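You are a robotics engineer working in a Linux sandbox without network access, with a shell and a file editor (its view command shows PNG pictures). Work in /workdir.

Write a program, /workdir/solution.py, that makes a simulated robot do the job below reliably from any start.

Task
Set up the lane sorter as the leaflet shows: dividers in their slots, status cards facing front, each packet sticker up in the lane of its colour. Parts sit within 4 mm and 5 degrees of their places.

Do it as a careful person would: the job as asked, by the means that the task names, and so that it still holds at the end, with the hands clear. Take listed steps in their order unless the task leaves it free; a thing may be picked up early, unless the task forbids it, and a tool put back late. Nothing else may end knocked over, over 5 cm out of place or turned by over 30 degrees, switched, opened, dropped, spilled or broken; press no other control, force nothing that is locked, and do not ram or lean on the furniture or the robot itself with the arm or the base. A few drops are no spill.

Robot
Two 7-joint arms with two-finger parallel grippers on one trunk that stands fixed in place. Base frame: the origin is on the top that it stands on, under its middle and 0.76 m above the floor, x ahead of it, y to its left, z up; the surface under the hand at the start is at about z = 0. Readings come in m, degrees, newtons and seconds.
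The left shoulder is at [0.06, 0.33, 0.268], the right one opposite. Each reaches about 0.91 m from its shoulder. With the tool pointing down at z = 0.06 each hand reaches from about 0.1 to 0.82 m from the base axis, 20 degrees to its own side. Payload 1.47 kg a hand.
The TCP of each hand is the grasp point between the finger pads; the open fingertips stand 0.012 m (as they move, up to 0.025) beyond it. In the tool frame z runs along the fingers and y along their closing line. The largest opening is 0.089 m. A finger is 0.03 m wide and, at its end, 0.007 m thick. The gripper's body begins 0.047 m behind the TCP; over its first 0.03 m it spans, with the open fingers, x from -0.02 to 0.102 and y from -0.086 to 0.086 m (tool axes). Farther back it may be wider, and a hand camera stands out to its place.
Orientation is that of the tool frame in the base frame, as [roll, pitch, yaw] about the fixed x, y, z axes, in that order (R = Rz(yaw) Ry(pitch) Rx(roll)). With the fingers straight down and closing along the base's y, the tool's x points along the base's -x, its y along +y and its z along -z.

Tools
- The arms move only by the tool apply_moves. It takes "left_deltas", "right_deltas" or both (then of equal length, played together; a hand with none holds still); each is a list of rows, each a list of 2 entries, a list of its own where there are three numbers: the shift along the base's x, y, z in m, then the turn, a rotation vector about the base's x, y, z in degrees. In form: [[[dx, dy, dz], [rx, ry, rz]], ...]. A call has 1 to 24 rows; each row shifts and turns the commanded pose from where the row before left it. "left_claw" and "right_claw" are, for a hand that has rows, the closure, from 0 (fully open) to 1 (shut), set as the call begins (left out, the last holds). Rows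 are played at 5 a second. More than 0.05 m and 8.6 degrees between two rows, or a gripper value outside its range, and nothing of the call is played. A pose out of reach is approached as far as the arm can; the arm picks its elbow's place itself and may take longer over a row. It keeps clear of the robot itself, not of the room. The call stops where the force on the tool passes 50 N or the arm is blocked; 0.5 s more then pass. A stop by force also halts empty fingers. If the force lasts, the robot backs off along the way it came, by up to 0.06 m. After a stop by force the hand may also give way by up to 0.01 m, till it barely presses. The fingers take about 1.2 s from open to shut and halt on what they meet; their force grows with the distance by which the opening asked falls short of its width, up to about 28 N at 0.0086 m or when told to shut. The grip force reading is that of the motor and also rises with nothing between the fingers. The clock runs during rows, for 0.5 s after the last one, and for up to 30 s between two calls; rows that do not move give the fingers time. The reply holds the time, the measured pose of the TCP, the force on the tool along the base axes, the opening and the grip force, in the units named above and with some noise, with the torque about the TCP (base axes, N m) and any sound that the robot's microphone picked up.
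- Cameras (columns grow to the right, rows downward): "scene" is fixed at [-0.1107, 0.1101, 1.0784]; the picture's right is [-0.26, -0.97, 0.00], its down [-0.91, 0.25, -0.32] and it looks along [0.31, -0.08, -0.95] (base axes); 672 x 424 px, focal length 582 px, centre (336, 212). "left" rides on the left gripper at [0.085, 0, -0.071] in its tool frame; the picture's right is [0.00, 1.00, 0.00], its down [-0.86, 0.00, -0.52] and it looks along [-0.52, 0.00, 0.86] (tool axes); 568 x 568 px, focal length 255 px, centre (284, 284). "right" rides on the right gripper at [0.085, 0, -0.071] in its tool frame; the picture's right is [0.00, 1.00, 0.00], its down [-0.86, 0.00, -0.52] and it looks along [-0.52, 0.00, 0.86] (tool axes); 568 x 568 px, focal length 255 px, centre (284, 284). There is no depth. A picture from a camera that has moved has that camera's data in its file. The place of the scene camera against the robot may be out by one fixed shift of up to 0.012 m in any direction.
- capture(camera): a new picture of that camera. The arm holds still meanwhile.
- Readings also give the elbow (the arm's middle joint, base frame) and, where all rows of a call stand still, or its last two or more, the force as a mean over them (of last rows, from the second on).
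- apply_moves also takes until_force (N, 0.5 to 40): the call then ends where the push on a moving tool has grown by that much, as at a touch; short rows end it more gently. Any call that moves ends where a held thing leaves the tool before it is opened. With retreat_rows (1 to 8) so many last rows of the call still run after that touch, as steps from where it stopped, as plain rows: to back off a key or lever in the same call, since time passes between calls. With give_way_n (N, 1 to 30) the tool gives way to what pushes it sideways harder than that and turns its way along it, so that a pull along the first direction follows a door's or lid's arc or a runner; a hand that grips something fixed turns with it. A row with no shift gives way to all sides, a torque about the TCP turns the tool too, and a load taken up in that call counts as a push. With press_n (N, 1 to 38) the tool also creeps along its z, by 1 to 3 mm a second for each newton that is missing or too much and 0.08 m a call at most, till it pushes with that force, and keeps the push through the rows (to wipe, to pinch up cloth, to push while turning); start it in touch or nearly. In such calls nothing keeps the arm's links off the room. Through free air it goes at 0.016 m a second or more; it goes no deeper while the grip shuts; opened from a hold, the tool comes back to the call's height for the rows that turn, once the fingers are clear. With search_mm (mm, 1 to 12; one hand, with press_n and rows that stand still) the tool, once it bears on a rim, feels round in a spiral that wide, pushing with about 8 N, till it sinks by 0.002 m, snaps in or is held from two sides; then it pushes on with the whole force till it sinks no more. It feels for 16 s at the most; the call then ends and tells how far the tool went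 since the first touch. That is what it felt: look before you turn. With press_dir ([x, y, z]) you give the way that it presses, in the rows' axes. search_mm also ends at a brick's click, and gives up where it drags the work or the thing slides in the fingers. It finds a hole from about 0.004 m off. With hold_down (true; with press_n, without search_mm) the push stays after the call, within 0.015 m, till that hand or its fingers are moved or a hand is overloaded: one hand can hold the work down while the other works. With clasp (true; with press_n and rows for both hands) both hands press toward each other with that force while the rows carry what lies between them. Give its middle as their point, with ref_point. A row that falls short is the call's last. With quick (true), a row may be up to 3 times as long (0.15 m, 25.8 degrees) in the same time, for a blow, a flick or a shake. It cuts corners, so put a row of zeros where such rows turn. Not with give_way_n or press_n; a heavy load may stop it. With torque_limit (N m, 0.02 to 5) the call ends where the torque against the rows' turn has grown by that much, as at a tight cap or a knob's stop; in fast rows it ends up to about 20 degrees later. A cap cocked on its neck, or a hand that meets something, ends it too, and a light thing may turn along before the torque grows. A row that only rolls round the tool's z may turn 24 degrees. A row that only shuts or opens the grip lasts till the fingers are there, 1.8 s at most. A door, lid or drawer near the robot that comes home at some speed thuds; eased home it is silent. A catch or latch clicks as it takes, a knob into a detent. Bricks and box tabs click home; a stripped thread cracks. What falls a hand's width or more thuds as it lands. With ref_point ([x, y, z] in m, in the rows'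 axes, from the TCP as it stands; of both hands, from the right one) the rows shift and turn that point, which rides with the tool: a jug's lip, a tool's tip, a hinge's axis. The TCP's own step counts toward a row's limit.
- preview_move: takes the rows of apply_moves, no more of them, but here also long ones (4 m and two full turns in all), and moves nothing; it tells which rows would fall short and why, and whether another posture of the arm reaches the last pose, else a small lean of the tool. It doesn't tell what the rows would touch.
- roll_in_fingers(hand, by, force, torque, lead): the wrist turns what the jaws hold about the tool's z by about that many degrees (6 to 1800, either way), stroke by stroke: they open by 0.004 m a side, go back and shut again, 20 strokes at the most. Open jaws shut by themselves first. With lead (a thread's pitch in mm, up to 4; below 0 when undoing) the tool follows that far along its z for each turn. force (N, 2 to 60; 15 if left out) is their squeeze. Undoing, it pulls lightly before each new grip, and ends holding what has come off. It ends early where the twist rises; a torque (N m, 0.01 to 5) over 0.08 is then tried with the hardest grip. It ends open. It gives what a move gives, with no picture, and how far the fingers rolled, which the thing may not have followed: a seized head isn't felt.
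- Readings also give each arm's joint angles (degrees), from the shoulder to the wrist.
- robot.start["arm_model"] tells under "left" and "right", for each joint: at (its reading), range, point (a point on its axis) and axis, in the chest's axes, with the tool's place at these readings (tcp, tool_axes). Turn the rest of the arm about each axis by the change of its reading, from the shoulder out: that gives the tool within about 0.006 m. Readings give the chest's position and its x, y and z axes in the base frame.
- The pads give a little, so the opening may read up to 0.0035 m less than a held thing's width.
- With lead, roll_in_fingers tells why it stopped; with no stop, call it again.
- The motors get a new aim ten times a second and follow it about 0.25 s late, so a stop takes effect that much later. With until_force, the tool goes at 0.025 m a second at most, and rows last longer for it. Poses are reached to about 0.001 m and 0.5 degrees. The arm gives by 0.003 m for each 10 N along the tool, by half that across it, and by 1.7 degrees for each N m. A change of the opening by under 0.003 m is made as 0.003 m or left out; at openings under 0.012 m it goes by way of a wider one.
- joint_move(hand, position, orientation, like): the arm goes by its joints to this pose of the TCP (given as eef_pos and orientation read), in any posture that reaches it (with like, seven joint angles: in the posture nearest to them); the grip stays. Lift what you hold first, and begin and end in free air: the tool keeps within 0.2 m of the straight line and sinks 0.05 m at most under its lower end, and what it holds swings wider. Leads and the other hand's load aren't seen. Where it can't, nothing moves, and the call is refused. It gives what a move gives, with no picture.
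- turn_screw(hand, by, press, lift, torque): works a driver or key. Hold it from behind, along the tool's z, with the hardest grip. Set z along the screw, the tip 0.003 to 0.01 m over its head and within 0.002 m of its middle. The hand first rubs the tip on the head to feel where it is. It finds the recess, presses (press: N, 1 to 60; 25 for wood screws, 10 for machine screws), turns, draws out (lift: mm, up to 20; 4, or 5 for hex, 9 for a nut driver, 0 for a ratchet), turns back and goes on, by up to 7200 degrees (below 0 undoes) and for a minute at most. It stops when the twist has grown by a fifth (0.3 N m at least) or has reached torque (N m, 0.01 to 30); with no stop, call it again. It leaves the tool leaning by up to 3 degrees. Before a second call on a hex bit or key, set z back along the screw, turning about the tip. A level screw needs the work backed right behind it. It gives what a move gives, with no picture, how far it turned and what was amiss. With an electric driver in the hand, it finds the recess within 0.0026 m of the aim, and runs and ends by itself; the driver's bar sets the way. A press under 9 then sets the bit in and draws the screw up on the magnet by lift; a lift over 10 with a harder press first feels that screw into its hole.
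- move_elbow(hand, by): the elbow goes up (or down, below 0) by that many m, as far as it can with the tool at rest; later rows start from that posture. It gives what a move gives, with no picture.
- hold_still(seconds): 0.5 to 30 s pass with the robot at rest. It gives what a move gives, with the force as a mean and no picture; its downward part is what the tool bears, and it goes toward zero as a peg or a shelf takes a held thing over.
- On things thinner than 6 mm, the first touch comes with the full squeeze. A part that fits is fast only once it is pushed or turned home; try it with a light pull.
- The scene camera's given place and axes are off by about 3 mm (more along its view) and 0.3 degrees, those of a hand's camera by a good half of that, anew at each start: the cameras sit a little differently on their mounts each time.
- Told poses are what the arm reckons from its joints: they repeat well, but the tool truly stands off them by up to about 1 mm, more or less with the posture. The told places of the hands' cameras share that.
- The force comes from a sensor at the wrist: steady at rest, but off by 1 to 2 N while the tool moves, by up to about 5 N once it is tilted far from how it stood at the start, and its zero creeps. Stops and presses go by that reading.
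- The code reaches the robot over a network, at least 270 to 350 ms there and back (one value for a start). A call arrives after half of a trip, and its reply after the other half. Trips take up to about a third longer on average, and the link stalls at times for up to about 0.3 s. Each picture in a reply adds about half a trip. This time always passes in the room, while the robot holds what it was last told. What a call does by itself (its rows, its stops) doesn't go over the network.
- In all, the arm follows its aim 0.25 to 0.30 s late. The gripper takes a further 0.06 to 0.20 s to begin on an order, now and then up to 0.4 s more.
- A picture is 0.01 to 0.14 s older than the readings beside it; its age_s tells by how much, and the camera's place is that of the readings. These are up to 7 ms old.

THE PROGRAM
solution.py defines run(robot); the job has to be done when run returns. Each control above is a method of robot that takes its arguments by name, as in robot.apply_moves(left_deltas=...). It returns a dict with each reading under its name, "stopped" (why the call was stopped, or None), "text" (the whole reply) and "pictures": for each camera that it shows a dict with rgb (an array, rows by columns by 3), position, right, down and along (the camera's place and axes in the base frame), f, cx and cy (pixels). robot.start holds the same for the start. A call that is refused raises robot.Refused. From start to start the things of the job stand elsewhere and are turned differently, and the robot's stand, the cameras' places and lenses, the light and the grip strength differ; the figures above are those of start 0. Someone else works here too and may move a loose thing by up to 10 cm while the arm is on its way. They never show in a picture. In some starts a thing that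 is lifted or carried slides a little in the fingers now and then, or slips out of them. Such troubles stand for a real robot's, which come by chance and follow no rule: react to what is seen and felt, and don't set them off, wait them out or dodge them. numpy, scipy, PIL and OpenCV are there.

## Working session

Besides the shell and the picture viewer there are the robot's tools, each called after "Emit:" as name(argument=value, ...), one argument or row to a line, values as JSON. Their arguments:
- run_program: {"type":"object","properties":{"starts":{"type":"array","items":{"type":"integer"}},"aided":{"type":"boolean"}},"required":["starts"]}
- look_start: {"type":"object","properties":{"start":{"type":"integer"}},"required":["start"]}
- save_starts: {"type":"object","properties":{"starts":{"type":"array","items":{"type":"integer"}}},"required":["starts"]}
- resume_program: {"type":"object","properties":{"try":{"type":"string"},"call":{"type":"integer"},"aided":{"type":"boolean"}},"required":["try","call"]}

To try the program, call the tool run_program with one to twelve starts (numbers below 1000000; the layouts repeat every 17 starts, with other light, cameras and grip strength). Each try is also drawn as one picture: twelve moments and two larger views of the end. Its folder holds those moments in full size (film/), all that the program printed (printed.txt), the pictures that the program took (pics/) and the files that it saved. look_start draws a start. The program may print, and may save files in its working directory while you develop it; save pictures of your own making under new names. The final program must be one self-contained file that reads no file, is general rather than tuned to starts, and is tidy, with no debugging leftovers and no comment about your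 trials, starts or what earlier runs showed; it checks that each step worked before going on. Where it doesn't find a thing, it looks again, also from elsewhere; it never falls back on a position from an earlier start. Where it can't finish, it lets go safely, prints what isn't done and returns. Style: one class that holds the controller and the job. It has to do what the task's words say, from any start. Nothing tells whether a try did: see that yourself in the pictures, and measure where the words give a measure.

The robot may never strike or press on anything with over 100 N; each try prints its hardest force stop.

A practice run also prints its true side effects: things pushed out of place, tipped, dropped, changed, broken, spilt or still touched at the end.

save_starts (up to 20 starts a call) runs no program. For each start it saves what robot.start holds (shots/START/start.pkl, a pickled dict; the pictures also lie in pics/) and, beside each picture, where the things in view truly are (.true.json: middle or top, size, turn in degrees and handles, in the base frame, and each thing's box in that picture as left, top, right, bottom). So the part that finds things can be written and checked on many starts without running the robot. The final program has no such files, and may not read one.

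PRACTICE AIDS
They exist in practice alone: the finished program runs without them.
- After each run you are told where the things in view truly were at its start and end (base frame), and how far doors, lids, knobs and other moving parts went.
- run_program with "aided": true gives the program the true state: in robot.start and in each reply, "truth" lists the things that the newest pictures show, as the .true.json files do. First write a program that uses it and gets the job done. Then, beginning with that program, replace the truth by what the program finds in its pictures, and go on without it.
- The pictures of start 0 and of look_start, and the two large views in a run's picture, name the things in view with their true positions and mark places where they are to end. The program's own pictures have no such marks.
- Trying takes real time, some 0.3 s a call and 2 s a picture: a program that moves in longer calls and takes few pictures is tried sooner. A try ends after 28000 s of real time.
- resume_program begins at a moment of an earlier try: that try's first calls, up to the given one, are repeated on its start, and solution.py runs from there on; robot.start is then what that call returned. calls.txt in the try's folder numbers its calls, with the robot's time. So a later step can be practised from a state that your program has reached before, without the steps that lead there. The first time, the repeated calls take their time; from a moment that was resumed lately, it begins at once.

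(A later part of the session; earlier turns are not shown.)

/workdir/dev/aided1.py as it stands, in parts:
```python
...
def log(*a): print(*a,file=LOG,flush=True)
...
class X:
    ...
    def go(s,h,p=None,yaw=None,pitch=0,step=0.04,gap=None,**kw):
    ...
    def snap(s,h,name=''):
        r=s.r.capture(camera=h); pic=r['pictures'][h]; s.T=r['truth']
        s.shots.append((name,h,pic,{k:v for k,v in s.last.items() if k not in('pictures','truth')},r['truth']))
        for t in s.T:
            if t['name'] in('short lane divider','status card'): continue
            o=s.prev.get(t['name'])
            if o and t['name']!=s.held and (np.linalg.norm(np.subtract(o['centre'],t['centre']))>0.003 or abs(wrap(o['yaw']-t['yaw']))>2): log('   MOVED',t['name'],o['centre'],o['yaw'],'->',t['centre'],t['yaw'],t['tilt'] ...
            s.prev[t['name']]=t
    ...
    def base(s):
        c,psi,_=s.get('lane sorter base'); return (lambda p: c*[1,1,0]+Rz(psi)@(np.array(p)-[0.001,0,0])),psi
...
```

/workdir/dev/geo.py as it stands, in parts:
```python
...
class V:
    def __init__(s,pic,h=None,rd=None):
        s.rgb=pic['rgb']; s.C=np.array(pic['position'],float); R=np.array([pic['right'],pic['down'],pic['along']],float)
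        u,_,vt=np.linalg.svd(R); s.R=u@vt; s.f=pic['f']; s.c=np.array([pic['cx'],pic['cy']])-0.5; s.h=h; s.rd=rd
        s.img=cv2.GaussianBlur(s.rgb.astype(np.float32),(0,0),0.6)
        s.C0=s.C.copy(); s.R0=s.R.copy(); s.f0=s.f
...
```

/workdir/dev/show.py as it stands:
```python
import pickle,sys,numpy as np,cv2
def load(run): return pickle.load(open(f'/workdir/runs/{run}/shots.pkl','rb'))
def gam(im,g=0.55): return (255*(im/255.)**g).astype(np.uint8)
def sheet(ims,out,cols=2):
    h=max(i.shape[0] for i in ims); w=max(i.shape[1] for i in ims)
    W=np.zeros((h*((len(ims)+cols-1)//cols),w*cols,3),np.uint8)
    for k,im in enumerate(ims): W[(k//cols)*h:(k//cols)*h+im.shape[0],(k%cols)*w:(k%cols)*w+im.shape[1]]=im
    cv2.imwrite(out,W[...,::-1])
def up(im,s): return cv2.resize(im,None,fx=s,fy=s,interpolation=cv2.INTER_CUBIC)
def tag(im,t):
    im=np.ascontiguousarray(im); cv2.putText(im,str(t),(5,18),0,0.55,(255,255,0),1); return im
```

View /workdir/view/a.png

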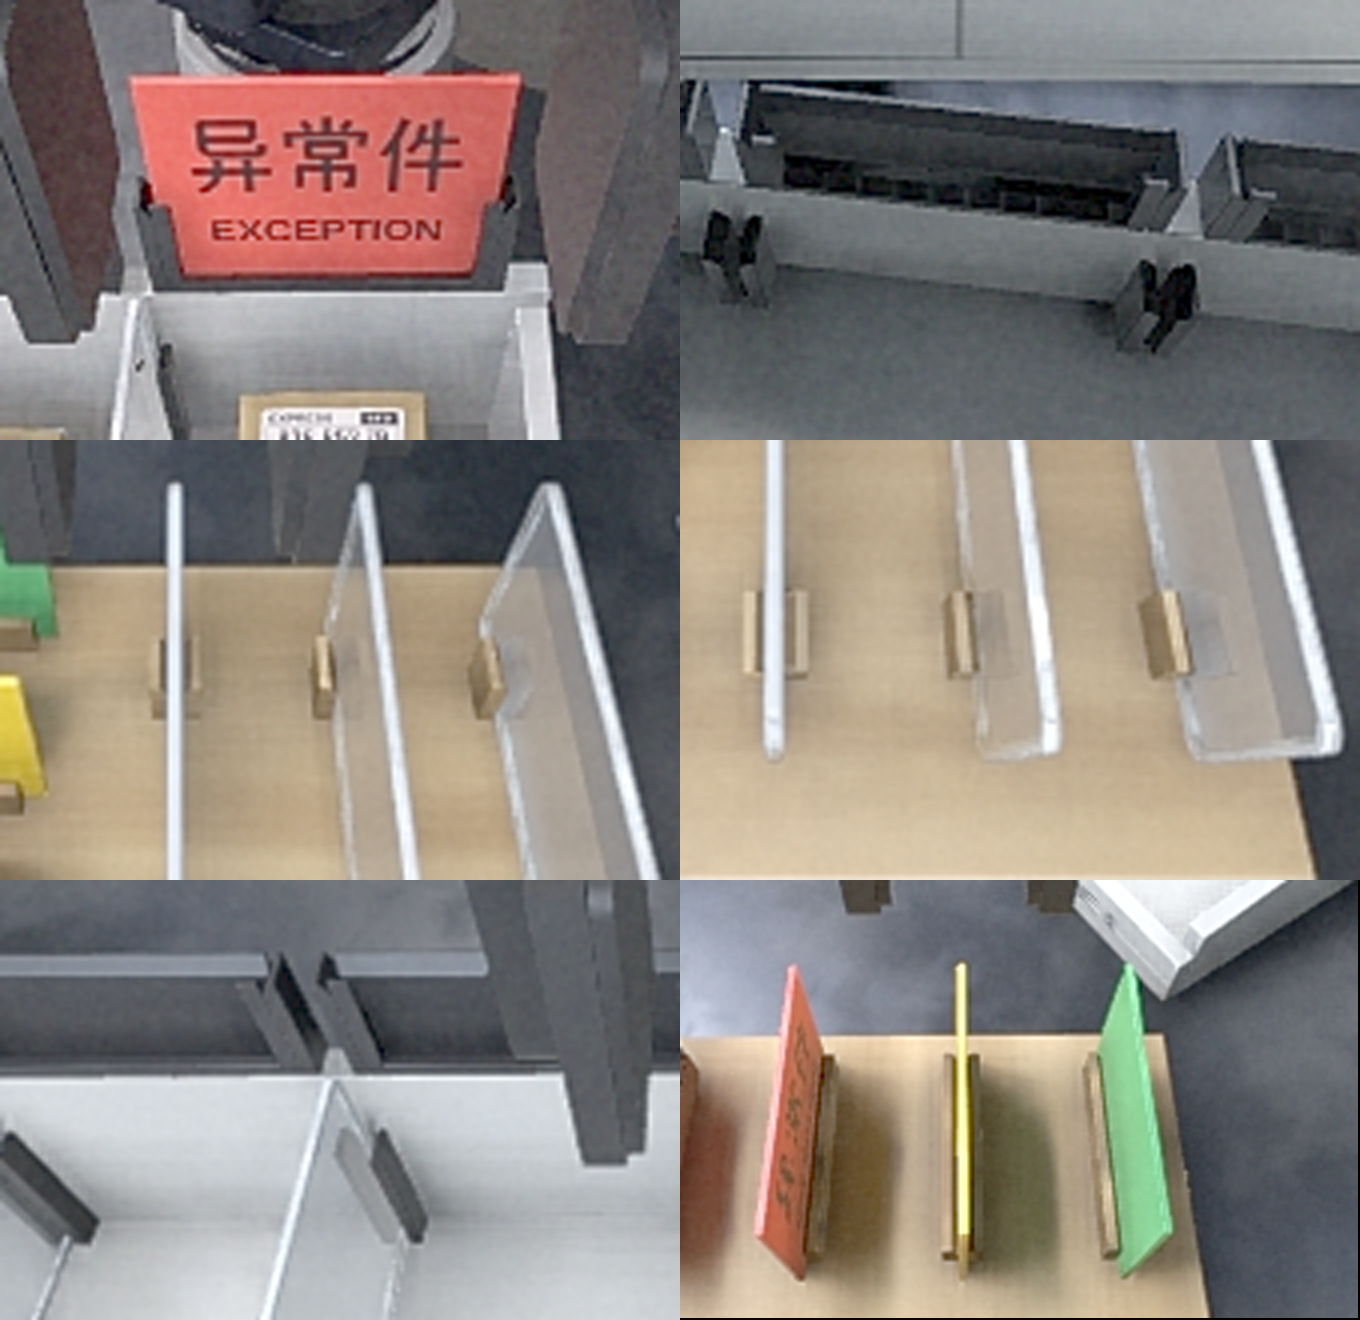

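```bash
cd /workdir; cat dev/aided1.py | sed '/^def job/,$d' > solution.py; cat >> solution.py <<'E'
def job(x):
    x.go('right',[0.30,-0.48,0.36],-100)
    x.go('left',[0.315,0.292,0.22],90)
    for p,dy in (([0.138,-0.144,0.138],9),([0.138,-0.144,0.138],189),([0.094,0.138,0.138],9),([0.094,0.138,0.138],189),([0.12,-0.05,0.138],9),([0.12,-0.05,0.138],189),([0.05,-0.2,0.138],9)):
        d=(np.array([p[0],p[1],0.22])-[0.315,0.292,0.22]).tolist()
        r=x.r.preview_move(left_deltas=[[d,[0,0,dy]],[[0,0,p[2]-0.22],[0,0,0]]])
        log('PREVIEW',p,dy,{k:v for k,v in r.items() if k not in('truth','pictures')})
    x.go('left',[0.138,-0.144,0.22],279); x.go('left',[0.138,-0.144,0.16],279); x.snap('left','a'); x.snap('scene','a')
    x.go('left',[0.138,-0.144,0.22],279); x.go('left',[0.138,-0.144,0.22],99); x.go('left',[0.138,-0.144,0.16],99)
    x.go('left',[0.138,-0.144,0.22],99); x.go('left',[0.2,0,0.22],99);  x.go('left',[0.094,0.138,0.22],99); x.go('left',[0.094,0.138,0.16],99);x.go('left',[0.094,0.138,0.22],99)
    x.go('left',[0.21,0.12,0.25],99); x.go('left',[0.30,0.48,0.36],100); x.snap('scene','b')
def run(robot):
    x=X(robot)
    try: job(x)
    finally: pickle.dump(x.shots,open('shots.pkl','wb'))
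E
```

```text
(no output)
```

Emit:
run_program(
  starts=[13],
  aided=true,
)

```text
start 13: the program ran to its end; ended at 37 s after 24 calls; force stops 0; side effects: none; picture: runs/008_start13/film.png
truly, at the start (base frame, m): lane sorter base middle [0.199, 0.01, 0.053], turned 99.0 degrees; short lane divider middle [0.34, 0.455, 0.042], turned -90.0 degrees; short lane divider middle [0.34, 0.41, 0.042], turned -90.0 degrees; short lane divider middle [0.34, 0.365, 0.042], turned -90.0 degrees; yellow status card middle [0.315, 0.292, 0.039], turned -90.0 degrees; blue status card middle [0.415, 0.292, 0.039], turned -90.0 degrees; green status card middle [0.265, 0.292, 0.039], turned -90.0 degrees; red status card middle [0.365, 0.292, 0.039], turned -90.0 degrees; yellow-stickered packet middle [0.442, -0.385, 0.024], turned -91.0 degrees; blue-stickered packet middle [0.287, -0.298, 0.02], turned -91.0 degrees; green-stickered packet middle [0.286, -0.384, 0.022], turned -91.0 degrees; red-stickered packet middle [0.443, -0.299, 0.027], turned -91.0 degrees; lane sorter leaflet middle [0.513, 0.001, 0.133], turned -101.0 degrees; divider rack middle [0.34, 0.36, 0.014], turned -90.0 degrees; left end divider middle [0.495, 0.544, 0.045], turned -91.0 degrees; status card middle [0.652, 0.428, 0.033], turned -91.0 degrees
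truly, at the end (base frame, m): lane sorter base middle [0.199, 0.01, 0.053], turned 99.0 degrees; short lane divider middle [0.34, 0.455, 0.042], turned -90.0 degrees; short lane divider middle [0.34, 0.41, 0.042], turned -90.0 degrees; short lane divider middle [0.34, 0.365, 0.042], turned -90.0 degrees; yellow status card middle [0.315, 0.292, 0.039], turned -90.0 degrees; blue status card middle [0.415, 0.292, 0.039], turned -90.0 degrees; green status card middle [0.265, 0.292, 0.039], turned -90.0 degrees; red status card middle [0.365, 0.292, 0.039], turned -90.0 degrees; yellow-stickered packet middle [0.442, -0.385, 0.024], turned -91.0 degrees; blue-stickered packet middle [0.287, -0.298, 0.02], turned -91.0 degrees; green-stickered packet middle [0.286, -0.384, 0.022], turned -91.0 degrees; red-stickered packet middle [0.443, -0.299, 0.027], turned -91.0 degrees; status card middle [0.238, -0.535, 0.033], turned -90.0 degrees; in-progress sign stand middle [0.299, -0.535, 0.026], turned -90.0 degrees; status card middle [0.438, -0.535, 0.033], turned -90.0 degrees; divider rack middle [0.34, 0.36, 0.014], turned -90.0 degrees
```

```bash
cd /workdir; cut -c1-520 runs/008_start13/log.txt; cat > /tmp/v.py <<'E'
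import sys; sys.path.insert(0,'/workdir/dev')
from show import *
S=load('008_start13')
sheet([gam(s[2]['rgb'],0.7) for s in S],'/workdir/view/a.png',3)
E
python3 /tmp/v.py
```

```text
r t 4.2 [ 0.3  -0.48  0.36] [-100.    0.    0.] err [1.  0.3 0.1] [-0.1 -0.1  0. ] q [ -27  -37   -3  128   -2   89 -109] F [0.0, -0.2, 0.1] gap 0.0887 0.1 
l t 7.6 [0.315 0.292 0.22 ] [90.  0.  0.] err [-0.8  0.2 -0.4] [-0.1  0.2  0.1] q [ 31 -47 -19 154 -14  71 -68] F [0.0, 0.0, 0.2] gap 0.0887 0.1 
PREVIEW [0.138, -0.144, 0.138] 9 {'stopped': None, 'text': 'left hand would fall short: row 1, 2 (row 1: the arm would meet the other arm; short by 0.009 m and 0.0 degrees; no clear posture reaches the last pose from here; it does with the tool turned by [-12.0, 9.0, 0.0] degrees about the base axes)', 'left hand would fall short': 'row 1, 2 (row 1: the arm would meet the other arm; short by 0.009 m and 0.0 degrees; no clear posture reaches the last pose from here; it does with the tool turned by [-12.0, 9.0, 0.0] 
PREVIEW [0.138, -0.144, 0.138] 189 {'stopped': None, 'text': 'every row is in reach', 'every row is in reach': ''}
PREVIEW [0.094, 0.138, 0.138] 9 {'stopped': None, 'text': 'every row is in reach', 'every row is in reach': ''}
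PREVIEW [0.094, 0.138, 0.138] 189 {'stopped': None, 'text': 'every row is in reach', 'every row is in reach': ''}
PREVIEW [0.12, -0.05, 0.138] 9 {'stopped': None, 'text': 'every row is in reach', 'every row is in reach': ''}
PREVIEW [0.12, -0.05, 0.138] 189 {'stopped': None, 'text': 'every row is in reach', 'every row is in reach': ''}
PREVIEW [0.05, -0.2, 0.138] 9 {'stopped': None, 'text': 'left hand would fall short: row 1, 2 (row 1: the arm would meet the other arm; short by 0.128 m and 3.0 degrees; no clear posture reaches the last pose from here)', 'left hand would fall short': 'row 1, 2 (row 1: the arm would meet the other arm; short by 0.128 m and 3.0 degrees; no clear posture reaches the last pose from here)'}
l t 15.4 [ 0.138 -0.144  0.22 ] [279.   0.   0.] err [ 1.1 -0.9  0.4] [ 0.   0.  -0.2] q [-21 -26  91 114  28  68 158] F [-0.2, 0.1, -0.1] gap 0.0887 0.1 
l t 16.7 [ 0.138 -0.144  0.16 ] [279.   0.   0.] err [ 0.5  0.5 -0.4] [ 0.  -0.1  0.1] q [-26 -28 100 119  33  60 156] F [0.0, 0.3, 0.4] gap 0.0887 0.0 
l t 18.9 [ 0.138 -0.144  0.22 ] [279.   0.   0.] err [-0.2 -0.8  0.8] [ 0.  -0.3  0.1] q [-20 -26  91 114  28  68 159] F [0.0, 0.0, 0.2] gap 0.0887 0.1 
l t 22.2 [ 0.138 -0.144  0.22 ] [99.  0.  0.] err [-0.7 -0.1  0.1] [89.5 -0.1  0. ] q [-28  -8 106 115   9  63  82] F [0.0, 0.0, 0.0] gap 0.0887 0.0 NOTE ['left hand out of reach, approached as far as the arm can: row 12 (row 12: the arm would meet the other arm; short by 0.0 m and 3.0 degrees)']
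l t 23.3 [ 0.138 -0.144  0.16 ] [99.  0.  0.] err [-0.9 -0.4 60. ] [89.6  0.  -0. ] q [-28  -9 106 115  10  63  82] F [-0.1, 0.0, 0.1] gap 0.0887 0.1 NOTE ['left hand out of reach, approached as far as the arm can: row 1 (row 1: the arm would meet the other arm; short by 0.005 m and 7.0 degrees)']
l t 24.4 [ 0.138 -0.144  0.22 ] [99.  0.  0.] err [-0.9 -0.4  0. ] [89.6  0.  -0. ] q [-28  -9 106 115  10  63  82] F [-0.1, 0.0, 0.1] gap 0.0887 0.0 NOTE ['left hand out of reach, approached as far as the arm can: row 1 (row 1: the arm would meet the other arm; short by 0.0 m and 7.0 degrees)']
l t 27.6 [0.2  0.   0.22] [99.  0.  0.] err [ 0.4 -0.1  0.2] [-0.3  0.3  0.1] q [-41  48 121 136 -40  77  21] F [-0.3, 0.2, -0.1] gap 0.0887 0.0 
l t 29.5 [0.094 0.138 0.22 ] [99.  0.  0.] err [0.4 0.3 0.1] [ 0.   0.1 -0.3] q [-55  73 150 160 -29  90  34] F [0.1, 0.1, 0.5] gap 0.0887 0.1 
l t 30.8 [0.094 0.138 0.16 ] [99.  0.  0.] err [-1.  -0.5  0.4] [ 0.5 -0.7  0.2] q [-59  72 142 168 -36  82  34] F [0.0, 0.3, 0.0] gap 0.0887 0.0 
l t 32.0 [0.094 0.138 0.22 ] [99.  0.  0.] err [-0.4  0.4  0.5] [0.  0.3 0. ] q [-55  73 149 160 -29  90  34] F [-0.1, 0.0, -0.2] gap 0.0887 0.1 
l t 33.7 [0.21 0.12 0.25] [99.  0.  0.] err [ 1.   0.2 -0.6] [0.  0.1 0.2] q [-58  71 137 146 -41  96  19] F [-0.2, 0.1, 0.1] gap 0.0887 0.0 
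l t 36.6 [0.3  0.48 0.36] [100.   0.   0.] err [-0.8  0.2  0. ] [-0.6  0.5 -0.2] q [-80  96 157 117 -51 149 -25] F [-0.1, 0.2, -0.1] gap 0.0887 0.0 
```

View /workdir/view/a.png

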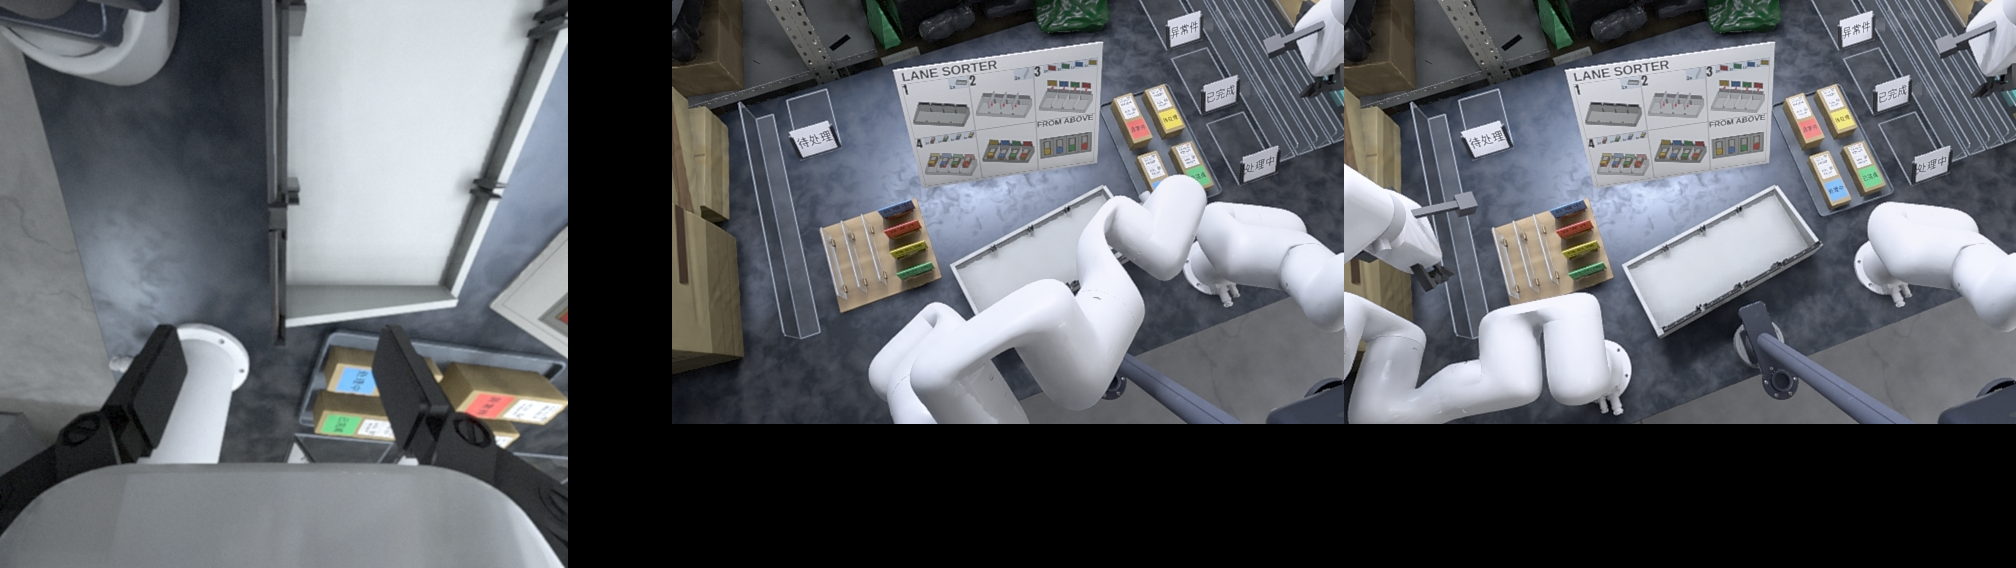

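```bash
mkdir -p /workdir/dev && cd /workdir && cat > dev/core.py <<'E'
"""Set up the lane sorter as its leaflet shows: dividers, then status cards, then packets.

Every thing is modelled as a few convex blocks. It is found in the hand cameras' pictures by
trying poses against colour maps, and measured by fitting its edges to those in the picture.
Poses are 4 x 4 matrices in m; the sizes of the things are listed in mm.
"""
from itertools import permutations, product
from types import SimpleNamespace as Record

import cv2
import numpy as np
from scipy.optimize import least_squares
from scipy.spatial.transform import Rotation

MM = 0.001
X, Y, Z, YAW, PITCH, ROLL = range(6)

# Rough colour of each kind of surface.
LOOKS = {
    'table': (55, 58, 66), 'grey': (180, 180, 180), 'black': (28, 28, 28),
    'paper': (220, 220, 220), 'rim': (195, 205, 220), 'clear': (90, 90, 90),
    'kraft': (175, 140, 85), 'yellow': (220, 190, 35), 'blue': (75, 135, 220),
    'green': (65, 175, 85), 'red': (220, 70, 60),
}
LOOK_NAMES = list(LOOKS)
PALETTE = np.array(list(LOOKS.values()), float)
COLOURS = ('yellow', 'blue', 'green', 'red')

# The sorter: x runs from the low front wall to the card holders, y to the left.
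FLOOR = 14.5
LANES = (142.5, 47.5, -47.5, -142.5)
DIVIDER_SEATS = (-95, 0, 95)
CARD_SEAT_X, CARD_SEAT_Z = 85, 75
# The rack's slots, the packets (length, width, height) and the leaflet's view from above.
DIVIDER_SLOTS = [(0, y, 9) for y in (5, 50, 95)]
CARD_SLOTS = [(x, -68.5, 9) for x in (-75, -25, 25, 75)]
PACKETS = {'yellow': (124, 52, 40), 'blue': (130, 50, 31),
           'green': (120, 54, 35), 'red': (126, 48, 46)}
TRAY_FLOOR = 4
LEAFLET_LEAN = 60
LEAFLET_STICKERS = [(54.5, y) for y in (-89.4, -118.9, -148.5, -178.0)]

# A hand's frame is the tool's, flipped so that z points up and the camera sits at -x.
TOOL_DOWN = np.diag([-1.0, 1.0, -1.0])
FULL_OPENING = 0.089
SHOULDER_X, SHOULDER_Y = 0.06, 0.33
CARRY_Z = 0.22
OPEN_X = 0.26

BLOCK_FACES = ((0, 1, 3, 2), (4, 6, 7, 5), (0, 4, 5, 1), (2, 3, 7, 6), (0, 2, 6, 4), (1, 5, 7, 3))
BLOCK_EDGES = [(a, a + bit) for a in range(8) for bit in (1, 2, 4) if not a & bit]


class LaneSorterJob:
    """The controller and the job."""

    def __init__(self, robot):
        self.robot = robot
        self.left, self.right = (
            Record(side=side, sign=sign, parent=None, mount=np.zeros(6))
            for side, sign in (('left', 1), ('right', -1)))
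        self.take_readings(robot.start)
        self.base = self.model_base()
        self.rack = self.model_rack()
        self.leaflet = self.model_leaflet()
        self.dividers = [self.model_divider(number) for number in (1, 2, 3)]
        self.cards = {colour: self.model_card(colour) for colour in COLOURS}
        self.packets = {colour: self.model_packet(colour) for colour in COLOURS}
        self.parts = [*self.dividers, *self.cards.values(), *self.packets.values()]

    #JOB#
    # ---- Poses -----------------------------------------------------------------------------

    @staticmethod
    def pose(x=0.0, y=0.0, z=0.0, yaw=0.0, pitch=0.0, roll=0.0):
        matrix = np.eye(4)
        matrix[:3, :3] = Rotation.from_euler('ZYX', (yaw, pitch, roll), degrees=True).as_matrix()
        matrix[:3, 3] = x, y, z
        return matrix

    def pose_mm(self, x=0.0, y=0.0, z=0.0, *angles):
        return self.pose(x * MM, y * MM, z * MM, *angles)

    @staticmethod
    def angles(pose):
        """Yaw, pitch and roll of a pose."""
        return Rotation.from_matrix(pose[:3, :3]).as_euler('ZYX', degrees=True)

    @staticmethod
    def carry(pose, points):
        return points @ pose[:3, :3].T + pose[:3, 3]

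    @staticmethod
    def difference(first, second):
        """Distance (m) and turn (degrees) between two poses."""
        turn = Rotation.from_matrix(first[:3, :3].T @ second[:3, :3]).magnitude()
        return np.linalg.norm(first[:3, 3] - second[:3, 3]), np.degrees(turn)

    def where(self, thing):
        """Pose in the robot's frame; a thing rides with its parent: rack, sorter or hand."""
        return thing.local if thing.parent is None else self.where(thing.parent) @ thing.local

    def attach(self, thing, parent):
        pose = self.where(thing)
        thing.parent = parent
        thing.local = pose if parent is None else np.linalg.inv(self.where(parent)) @ pose

    # ---- Models ----------------------------------------------------------------------------

    @staticmethod
    def block(xs, ys, zs):
        return np.array(list(product(sorted(xs), sorted(ys), sorted(zs))), float)

    @staticmethod
    def ring(half_x, half_y, z):
        """Points round a rectangle."""
        steps = np.linspace(-1, 1, 6, endpoint=False) + 1 / 6
        return ([(half_x * step, half_y * side, z) for step in steps for side in (-1, 1)]
                + [(half_x * side, half_y * step, z) for step in steps for side in (-1, 1)])

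    @staticmethod
    def model(name, blocks, probes, corner_radius=0, **details):
        """A thing from its blocks (corners, look or six looks) and probes (map, weight, points)."""
        planes, looks, points, directions = [], [], [], []
        for corners, look in blocks:
            faces = corners[np.array(BLOCK_FACES)] * MM
            normals = np.cross(faces[:, 2] - faces[:, 0], faces[:, 3] - faces[:, 1])
            normals /= np.linalg.norm(normals, axis=1, keepdims=True)
            planes.append(np.c_[normals, -(normals * faces.mean(1)).sum(1)])
            looks.append([LOOK_NAMES.index(each) for each in np.broadcast_to(look, 6)])
            for start, end in corners[np.array(BLOCK_EDGES)]:
                length = np.linalg.norm(end - start)
                straight = length - 2 * corner_radius
                count = int(min(straight / 4, 40))
                for step in range(count):
                    direction = (end - start) / length
                    distance = corner_radius + straight * (step + 0.5) / count
                    points.append((start + direction * distance) * MM)
                    directions.append(direction)
        return Record(
            name=name, parent=None, local=None, planes=np.array(planes), looks=np.array(looks),
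            corners=np.concatenate([corners for corners, _ in blocks]) * MM,
            points=np.array(points), directions=np.array(directions),
            probes=[(key, weight, np.array(spots, float) * MM) for key, weight, spots in probes],
            **details)

    def model_base(self):
        blocks = [(self.block((-88, 90), (-198, 198), (0, FLOOR)), 'grey'),
                  (self.block((-88, -80), (-198, 198), (FLOOR, 28)), 'grey'),
                  (self.block((80, 90), (-198, 198), (FLOOR, 75.5)), 'grey')]
        for side in (-1, 1):
            wall = self.block((-80, 80), (190 * side, 198 * side), (FLOOR, 70))
            wall[[1, 3], Z] = 40
            blocks.append((wall, 'grey'))
        for y in DIVIDER_SEATS:
            blocks.append((self.block((-80, -71), (y - 5.6, y + 5.6), (FLOOR, 40)), 'black'))
            blocks.append((self.block((71, 80), (y - 5.6, y + 5.6), (FLOOR, 56)), 'black'))
        for y in LANES:
            blocks.append((self.block((86.5, 90), (y - 43.5, y + 43.5), (75.5, 105)), 'black'))
            blocks.append((self.block((80, 83.5), (y - 36, y + 36), (75.5, 80)), 'black'))
            for side in (-1, 1):
                post = self.block((80, 86.5), (y + 36 * side, y + 43.5 * side), (75.5, 104))
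                blocks.append((post, 'black'))
        floor = list(product((-60, -20, 20, 60), np.linspace(-170, 170, 6), (FLOOR,)))
        rim = [(x, y, 55 + x * 0.19) for x, y, _ in self.ring(80, 190, 0)]
        outside = [(x, y, 55 + x * 0.19) for x, y, _ in self.ring(112, 215, 0)]
        holders = [(85, y + offset, 92) for y in LANES for offset in (-25, 25)]
        probes = [('light', 0.6, floor), ('light', 0.4, rim),
                  ('light', -0.7, outside), ('light', -0.3, holders)]
        return self.model('sorter base', blocks, probes)

    def model_rack(self):
        blocks = [(self.block((-100, 100), (-115, 115), (0, 9)), 'kraft')]
        for (x, y, z), side in product(CARD_SLOTS, (-1, 1)):
            clip = self.block((x + 2 * side, x + 5 * side), (y - 36, y + 36), (z, z + 15))
            blocks.append((clip, 'kraft'))
        cards = [(x, y + offset, z + 45) for x, y, z in CARD_SLOTS for offset in (-20, 20)]
        probes = [('kraft', 1, self.ring(91, 106, 9)), ('kraft', -1, self.ring(112, 127, 5)),
                  ('vivid', 0.5, cards)]
        return self.model('rack', blocks, probes)

    def model_leaflet(self):
        """The sheet leans back from its lower edge, which is at the origin."""
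        lean = self.pose(z=4, pitch=-LEAFLET_LEAN)
        sheet = self.carry(lean, self.block((0, 297), (-210, 210), (-1, 0)))
        inside, outside = (
            self.carry(lean, np.add(self.ring(148.5 + margin, 210 + margin, 0), (148.5, 0, 0)))
            for margin in (-10, 12))
        stickers = self.carry(lean, np.array([(*spot, 0) for spot in LEAFLET_STICKERS])) * MM
        return self.model('leaflet', [(sheet, 'paper')],
                          [('light', 1, inside), ('light', -1, outside)], stickers=stickers)

    def model_divider(self, number):
        plate = self.block((-79, 79), (-1.5, 1.5), (0, 65))
        looks = ('rim', 'rim', 'clear', 'clear', 'rim', 'rim')
        return self.model(f'divider {number}', [(plate, looks)], [], corner_radius=6,
                          kind='divider', width=0.003, grip_z=0.066, grip_yaws=(0, 180))

    def model_card(self, colour):
        """The print is on the face toward -x."""
        plate = self.block((-1, 1), (-39, 39), (0, 60))
        face = list(product((0,), (-32, -16, 0, 16, 32), (30, 45, 57)))
        beside = list(product((0,), (-48, 48), (30, 45, 57)))
        return self.model(f'{colour} card', [(plate, colour)],
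                          [(colour, 1, face), (colour, -1, beside)], colour=colour,
                          kind='card', width=0.002, grip_z=0.063, grip_yaws=(90, 270))

    def model_packet(self, colour):
        """The sticker is at the end toward -x, the white label at the other."""
        length, width, height = PACKETS[colour]
        box = self.block((-length / 2, length / 2), (-width / 2, width / 2), (0, height))
        sticker = self.block((-54, -7), (-21, 21), (height, height + 0.2))
        on_sticker = list(product((-48, -36, -24, -13), (-15, 0, 15), (height,)))
        round_sticker = np.add(self.ring(31, 28, height), (-30, 0, 0))
        label = list(product((10, 25, 40, 50), (-11, 11), (height,)))
        probes = [(colour, 1, on_sticker), (colour, -1, round_sticker), ('light', 0.4, label),
                  ('light', -0.4, self.ring(length / 2 + 8, width / 2 + 8, height))]
        depth = max(12, height - 22)
        grip_z = (height - depth) * MM + self.fingertip(width * MM)
        return self.model(f'{colour} packet', [(box, 'kraft'), (sticker, colour)], probes,
                          colour=colour, kind='packet', width=width * MM, grip_z=grip_z,
                          grip_yaws=(0,))

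    @staticmethod
    def fingertip(opening):
        """How far the fingertips stand beyond the TCP at this opening."""
        return np.sqrt(0.055 ** 2 - (opening / 2 - 0.009) ** 2) - 0.0299

    # ---- Pictures --------------------------------------------------------------------------

    def look(self, hand):
        """A new view of the hand's camera, with a mask of what the gripper leaves free."""
        picture = self.robot.capture(camera=hand.side)['pictures'][hand.side]
        told = np.eye(4)
        axes = np.array([picture['right'], picture['down'], picture['along']], float).T
        told[:3, :3] = Rotation.from_matrix(axes).as_matrix()
        told[:3, 3] = picture['position']
        image = cv2.GaussianBlur(picture['rgb'].astype(np.float32), (0, 0), 0.7)
        view = Record(hand=hand, told=told, image=image, focal=picture['f'], maps=None,
                      centre=np.array([picture['cx'], picture['cy']]) - 0.5)
        half, tip = hand.opening / 2, -self.fingertip(hand.opening)
        knuckle = tip + 0.061
        pieces = [self.block((-0.021, 0.02), (-0.04, 0.04), (0.047, 0.07))]
        for side in (-1, 1):
            finger = self.block((-0.016, 0.016), (0, 1), (tip, tip + 0.036))
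            finger[:, Y] = side * (half + np.tile((0, 0, 0.008, 0.017), 2))
            link = self.block((-0.016, 0.016), (0, 1), (tip + 0.036, knuckle + 0.012))
            link[:, Y] = side * np.tile((half, 0.008, half + 0.026, half + 0.034), 2)
            pieces += [finger, link]
        blocked = np.zeros(image.shape[:2], np.uint8)
        for piece in pieces:
            pixels = self.project(view, self.carry(hand.local, piece))
            cv2.fillConvexPoly(blocked, cv2.convexHull(pixels.round().astype(np.int32)), 1)
        blocked[int(view.centre[1] + 0.70 * view.focal):] = 1
        blocked[0] = blocked[:, 0] = blocked[:, -1] = 1
        view.free = cv2.dilate(blocked, np.ones((13, 13), np.uint8)) == 0
        return view

    def camera(self, view):
        """The camera's pose: the told one, corrected by how it sits on its mount."""
        return view.told @ self.pose_mm(*view.hand.mount)

    def project(self, view, points):
        camera = self.camera(view)
        seen = (points - camera[:3, 3]) @ camera[:3, :3]
        return seen[..., :2] / np.maximum(seen[..., 2:], 1e-4) * view.focal + view.centre

    @staticmethod
    def lookup(array, pixels):
        """Nearest values; pixels outside the picture take those of its border."""
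        rows = np.clip(pixels[..., 1] + 0.5, 0, array.shape[0] - 1).astype(int)
        columns = np.clip(pixels[..., 0] + 0.5, 0, array.shape[1] - 1).astype(int)
        return array[rows, columns]

    @staticmethod
    def chroma(rgb):
        return (rgb - rgb.mean(-1, keepdims=True)) / (rgb.sum(-1, keepdims=True) + 20)

    def colour_maps(self, view):
        """How much each pixel looks like each colour, like kraft, and light (0 to about 1)."""
        if view.maps is None:
            image = cv2.GaussianBlur(view.image, (0, 0), 1.0)
            chroma = self.chroma(image)
            view.maps = {}
            for name in (*COLOURS, 'kraft'):
                wanted = self.chroma(np.array(LOOKS[name], np.float32))
                size = np.linalg.norm(wanted)
                along = chroma @ wanted / size
                across = np.sqrt(np.maximum((chroma ** 2).sum(-1) - along ** 2, 0))
                view.maps[name] = np.clip((along - 1.5 * across) / size, 0, 1)
            view.maps['vivid'] = np.max([view.maps[name] for name in COLOURS], axis=0)
            white = image.min(-1)
            view.maps['light'] = np.clip(white / np.percentile(white[view.free], 95), 0, 1) ** 0.7
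        return view.maps

    def cast(self, view, pixels):
        """Depth, look and normal of the known surface that shows at each of these pixels."""
        camera = self.camera(view)
        rays = np.c_[(pixels - view.centre) / view.focal, np.ones(len(pixels))] @ camera[:3, :3].T
        depth = np.full(len(pixels), np.inf)
        look = np.full(len(pixels), LOOK_NAMES.index('table'))
        normal = np.zeros((len(pixels), 3))
        for thing in (self.base, self.rack, self.leaflet, *self.parts):
            if thing.local is None:
                continue
            inverse = np.linalg.inv(self.where(thing))
            height = thing.planes @ (inverse @ camera[:, 3])
            slope = (thing.planes[..., :3] @ (inverse[:3, :3] @ rays.T)) + 1e-12
            reach = -height[..., None] / slope
            entries = np.where(slope < 0, reach, -np.inf)
            entry, leave = entries.max(1), np.where(slope > 0, reach, np.inf).min(1)
            entry[(entry > leave) | (entry < 0)] = np.inf
            hit = np.flatnonzero(entry.min(0) < depth)
            block = entry[:, hit].argmin(0)
            face = entries[block, :, hit].argmax(1)
            depth[hit] = entry[block, hit]
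            look[hit] = thing.looks[block, face]
            normal[hit] = thing.planes[block, face, :3] @ inverse[:3, :3]
        return depth, look, normal

    def unhidden(self, view, points):
        """Indices of the points that neither the gripper nor a known thing hides."""
        pixels = self.project(view, points)
        free = np.flatnonzero(self.lookup(view.free, pixels))
        camera = self.camera(view)
        depth = (points[free] - camera[:3, 3]) @ camera[:3, 2]
        return free[self.cast(view, pixels[free])[0] > depth - 0.0005]

    def outline(self, view, thing):
        """The thing's edge points in sight, each with the change of colour to expect across it."""
        pose = self.where(thing)
        seen = self.unhidden(view, self.carry(pose, thing.points))
        points = thing.points[seen]
        pixels = self.project(view, self.carry(pose, points))
        along = self.project(view, self.carry(pose, points + MM * thing.directions[seen])) - pixels
        length = np.linalg.norm(along, axis=1)
        normals = along[:, ::-1] * (-1, 1) / (length[:, None] + 1e-9)
        ahead, behind = (self.cast(view, pixels + side * normals) for side in (0.8, -0.8))
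        flush = (ahead[1] == behind[1]) & ((ahead[2] * behind[2]).sum(1) > 0.99)
        flush &= np.isclose(ahead[0], behind[0], atol=0.004)
        flush |= np.isinf(ahead[0]) & np.isinf(behind[0])
        first, second = PALETTE[ahead[1]], PALETTE[behind[1]]
        hue = self.chroma(first) - self.chroma(second)
        hue_size = np.linalg.norm(hue, axis=1, keepdims=True)
        shade = np.log(first.sum(1) / second.sum(1))[:, None]
        weights = np.where(hue_size > 0.1, hue / (hue_size + 1e-9), np.where(shade < 0, -1, 1) / 3)
        signed = (hue_size[:, 0] > 0.1) | (np.abs(shade[:, 0]) > 0.6)
        keep = (length > 0.25) & ~flush
        return Record(view=view, points=points[keep], normals=normals[keep],
                      weights=weights[keep], signed=signed[keep])

    def edge_pixels(self, outline, pose):
        return self.project(outline.view, self.carry(pose, outline.points))

    def edge_strength(self, outline, pose, radius):
        """Contrast of the expected kind at half-pixel steps across each edge point."""
        offsets = np.arange(-radius - 1, radius + 1.1, 0.5)
        line = (self.edge_pixels(outline, pose)[:, None]
                + offsets[:, None] * outline.normals[:, None])
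        along = (outline.normals[:, ::-1] * (1, -1))[:, None]
        colours = sum(cv2.remap(outline.view.image, (line + step * along).astype(np.float32), None,
                                cv2.INTER_LINEAR) for step in (-1.5, 0, 1.5)) / 3
        profile = (colours * outline.weights[:, None]).sum(-1)
        level = colours.mean((1, 2))[:, None] + 25
        change = (profile[:, 4:] - profile[:, :-4]) / level
        return np.where(outline.signed[:, None], np.maximum(change, 0), np.abs(change))

    def nearest_edges(self, outline, pose, radius):
        """Offset (pixels) and strength of the picture's edge that goes with each edge point."""
        strength = self.edge_strength(outline, pose, radius + 0.5)
        before, middle, after = strength[:, :-2], strength[:, 1:-1], strength[:, 2:]
        offsets = np.arange(-radius, radius + 0.1, 0.5)
        peaks = middle * ((middle >= before) & (middle > after))
        best = (np.arange(len(peaks)), (peaks * np.exp(-(offsets / radius) ** 2)).argmax(1))
        bend = np.minimum(before[best] - 2 * middle[best] + after[best], -1e-6)
        fraction = np.clip((before[best] - after[best]) / (2 * bend), -1, 1)
        return offsets[best[1]] + 0.5 * fraction, peaks[best]

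    # ---- Finding and measuring -------------------------------------------------------------

    def shift(self, thing, free, steps):
        """A small move in the thing's frame; a step is a mm, or the turn that moves its end so."""
        size = np.abs(thing.corners).max() / MM
        values = np.zeros(6)
        values[list(free)] = steps
        return self.pose_mm(*values[:3], *np.degrees(values[3:] / size))

    def align(self, thing, view, free, reach):
        """Move the thing, by up to reach mm in three ways, to where its edges agree best."""
        outline, pose = self.outline(view, thing), self.where(thing)
        if len(outline.points) < 12:
            return
        free = free[:3]
        pixels = self.edge_pixels(outline, pose)
        rates = np.array([
            ((self.edge_pixels(outline, pose @ self.shift(thing, free, unit)) - pixels)
             * outline.normals).sum(1) for unit in np.eye(len(free))])
        trials = np.array(list(product(np.linspace(-reach, reach, 17), repeat=len(free))))
        radius = int(min(reach * np.abs(rates).sum(0).max(), 30)) + 1
        strength = self.edge_strength(outline, pose, radius)
        votes = np.pad(strength / (strength + 0.15), ((0, 0), (1, 1)))
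        columns = np.clip(2 * (trials @ rates + radius) + 1.5, 0, votes.shape[1] - 1).astype(int)
        scores = votes[np.arange(len(votes)), columns].mean(1)
        scores *= 1 - 0.03 * ((trials / reach) ** 2).sum(1)
        thing.local = thing.local @ self.shift(thing, free, trials[scores.argmax()])

    def refine(self, thing, views, free, hand=None):
        """Fit the thing's pose, and a hand's camera mount if given, to the views' edges.

        Returns the share of the clear-cut edge points that found an edge, in the worst view.
        """
        outlines = [self.outline(view, thing) for view in views]
        if min(outline.signed.sum() for outline in outlines) < 12:
            return 0.0
        start = thing.local
        values = np.r_[np.zeros(len(free)), hand.mount if hand else []]
        stiffness = np.r_[np.full(len(free), 0.15), (0.3, 0.3, 0.3, 3, 3, 3) if hand else []]

        def set_values(trial):
            thing.local = start @ self.shift(thing, free, trial[:len(free)])
            if hand:
                hand.mount = trial[len(free):]

        def across(outline):
            return (self.edge_pixels(outline, self.where(thing)) * outline.normals).sum(1)

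        def misfit(trial, goals, weights):
            set_values(trial)
            errors = np.concatenate([across(outline) for outline in outlines]) - goals
            return np.r_[errors * weights, trial * stiffness]

        for radius in (4, 3, 2, 2):
            found = [self.nearest_edges(each, self.where(thing), radius) for each in outlines]
            offsets, strengths = np.concatenate(found, axis=1)
            goals = np.concatenate([across(outline) for outline in outlines]) + offsets
            values = least_squares(misfit, values, loss='cauchy', f_scale=0.25 * radius,
                                   args=(goals, np.minimum(strengths / 0.15, 1)), max_nfev=6).x
            set_values(values)
        shares = []
        for outline in outlines:
            offsets, strengths = self.nearest_edges(outline, self.where(thing), 2)
            shares.append(((np.abs(offsets) < 1.5) & (strengths > 0.05))[outline.signed].mean())
        return min(shares)

    def fit(self, thing, view, free=(X, Y, YAW), reach=10):
        self.align(thing, view, free, reach)
        return self.refine(thing, [view], free)

    def probe(self, thing, view, places, z):
        """How well the picture's colours suit the thing at each (x, y, yaw) at height z."""
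        maps = self.colour_maps(view)
        turn = np.radians(places[:, 2:])
        cos, sin = np.cos(turn), np.sin(turn)
        scores, in_sight = 0, 1
        for key, weight, spots in thing.probes:
            x, y, height = spots.T
            points = np.stack(np.broadcast_arrays(places[:, :1] + cos * x - sin * y,
                                                  places[:, 1:2] + sin * x + cos * y,
                                                  height + z), axis=-1)
            values = self.lookup(np.where(view.free, maps[key], np.nan), self.project(view, points))
            count = np.isfinite(values).sum(1)
            scores = scores + weight * np.nansum(values, axis=1) / np.maximum(count, 1)
            in_sight = np.minimum(in_sight, count / len(spots))
        return scores * np.minimum(in_sight / 0.6, 1)

    def search(self, thing, view, centre, half_range, z=0.0):
        """Look for the thing, in any heading, round a point; return how well the best pose fits."""
        size = np.abs(thing.corners[:, :2]).max()
        step = np.array([0.006 + size / 15, 0.006 + size / 15, 12.0])
        offsets = np.arange(-half_range, half_range + step[0] / 2, step[0])
        places = np.array(list(product(centre[0] + offsets, centre[1] + offsets,
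                                       np.arange(0, 360, step[2]))))
        scores = np.concatenate([self.probe(thing, view, chunk, z)
                                 for chunk in np.array_split(places, len(places) // 8000 + 1)])
        neighbours = np.array(list(product((0, -1, 1), repeat=3)))
        thing.parent, results = None, []
        for _ in range(4):
            place = places[scores.argmax()]
            apart = np.abs(places - place)
            turn = np.minimum(apart[:, 2], 360 - apart[:, 2])
            scores[(apart[:, :2].max(1) < size / 2) & (turn < 40)] = -np.inf
            for scale in (0.5, 0.5, 0.25, 0.25):
                trials = place + neighbours * step * scale
                trial_scores = self.probe(thing, view, trials, z)
                place = trials[trial_scores.argmax()]
            thing.local = self.pose(place[0], place[1], z, place[2])
            share = self.fit(thing, view, reach=8 + size / MM / 30)
            results.append((share + trial_scores.max(), share, trial_scores.max(), thing.local))
        _, share, score, thing.local = max(results, key=lambda result: result[0])
        self.dbg = [(round(r[1], 2), round(r[2], 2)) for r in results]
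        return share, score

    # ---- Moving ----------------------------------------------------------------------------

    def take_readings(self, readings):
        for hand in (self.left, self.right):
            tool = Rotation.from_euler('xyz', readings[f'{hand.side}_orientation'], degrees=True)
            hand.local = np.eye(4)
            hand.local[:3, :3] = tool.as_matrix() @ TOOL_DOWN
            hand.local[:3, 3] = readings[f'{hand.side}_eef_pos']
            hand.opening = readings[f'{hand.side}_finger_gap']
            hand.joints = readings[f'{hand.side}_joint angles']
E
cat > dev/off.py <<'E'
import sys,time; sys.path.insert(0,'/workdir/dev')
from show import *; from core import *
np.set_printoptions(precision=2,suppress=True,linewidth=200)
class Fake:
    def __init__(s,rd): s.start=rd
    def capture(s,camera): return {'pictures':{camera:s.pic}}
def job(S):
    f=Fake(S[0][3]); return LaneSorterJob(f)
def view(j,s):
    j.robot.pic=s[2]; j.take_readings(s[3]); return j.look(getattr(j,s[1]))
def truth(S,i,name,near=None):
    for k in list(range(i,-1,-1))+list(range(i,len(S))):
        c=[t for t in S[k][4] if t['name']==name]
        if c: return c[0] if near is None else min(c,key=lambda t:np.linalg.norm(np.subtract(t['centre'],near)))
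def tpose(j,t):
    P=j.pose(t['centre'][0],t['centre'][1],t['foot_top_z'][0],t['yaw']+90)
    if t['name']=='lane sorter base': P=P@j.pose(-0.001)
    return P
def err(j,P,Q):
    D=np.linalg.inv(Q)@P; return np.r_[D[:3,3]*1000,j.angles(D)].round(1)
def draw(j,v,things,sc=1.5,g=0.7):
    im=gam(np.clip(v.image,0,255).astype(np.uint8),g); im[~v.free]=(im[~v.free]*0.6+np.array([0,40,40])).astype(np.uint8); im=up(im,sc)
    for t in things:
        if t.local is None: continue
        o=j.outline(v,t)
        if not len(o.points): continue
        P=j.where(t); px=j.edge_pixels(o,P); off,st=j.nearest_edges(o,P,2); ok=(np.abs(off)<1.5)&(st>0.05)
        for p,k,sg in zip(px,ok,o.signed):
            cv2.circle(im,(int((p[0]+.5)*sc*4-2),int((p[1]+.5)*sc*4-2)),3,((0,255,0) if sg else (0,200,255)) if k else ((255,0,0) if sg else (255,0,255)),-1,shift=2)
    return im[:int(480*sc)][::-1,::-1]
RUNS=[f'007_start{r}' for r in (2,3,7,8,9,13)]
E
cat > /tmp/t1.py <<'E'
import sys; sys.path.insert(0,'/workdir/dev')
from off import *
ims=[]
for r in RUNS:
    S=load(r); j=job(S); v=view(j,S[0]); t=time.time()
    sh=j.search(j.base,v,(0.28,0),0.24); T=tpose(j,truth(S,0,'lane sorter base'))
    print(r,j.dbg,err(j,j.base.local,T),round(time.time()-t,1))
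    ims.append(draw(j,v,[j.base],1.2))
sheet(ims,'/workdir/view/a.png',3)
E
python3 /tmp/t1.py
```

```text
007_start2 [(np.float64(0.42), np.float64(0.38)), (np.float64(0.35), np.float64(0.43)), (np.float64(0.19), np.float64(0.29)), (np.float64(0.39), np.float64(0.26))] [  -5.8   -1.6    0.  -179.5    0.     0. ] 0.6
007_start3 [(np.float64(0.83), np.float64(0.48)), (np.float64(0.27), np.float64(0.35)), (np.float64(0.38), np.float64(0.36)), (np.float64(0.24), np.float64(0.27))] [-0.2  2.3  0.  -0.1  0.   0. ] 0.6
007_start7 [(np.float64(0.53), np.float64(0.46)), (np.float64(0.4), np.float64(0.34)), (np.float64(0.68), np.float64(0.35)), (np.float64(0.37), np.float64(0.3))] [ -0.6 -92.8   0.   -0.1   0.    0. ] 0.7
007_start8 [(np.float64(0.12), np.float64(0.43)), (np.float64(0.36), np.float64(0.41)), (np.float64(0.61), np.float64(0.31)), (np.float64(0.1), np.float64(0.29))] [ -3.2 103.2   0.   -0.    0.    0. ] 0.8
007_start9 [(np.float64(0.8), np.float64(0.47)), (np.float64(0.21), np.float64(0.36)), (np.float64(0.32), np.float64(0.3)), (np.float64(0.17), np.float64(0.3))] [-1.2 -2.4  0.   0.4  0.   0. ] 0.6
007_start13 [(np.float64(0.9), np.float64(0.51)), (np.float64(0.36), np.float64(0.42)), (np.float64(0.11), np.float64(0.29)), (np.float64(0.22), np.float64(0.29))] [ 4.   0.2  0.  -0.   0.   0. ] 0.5
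```

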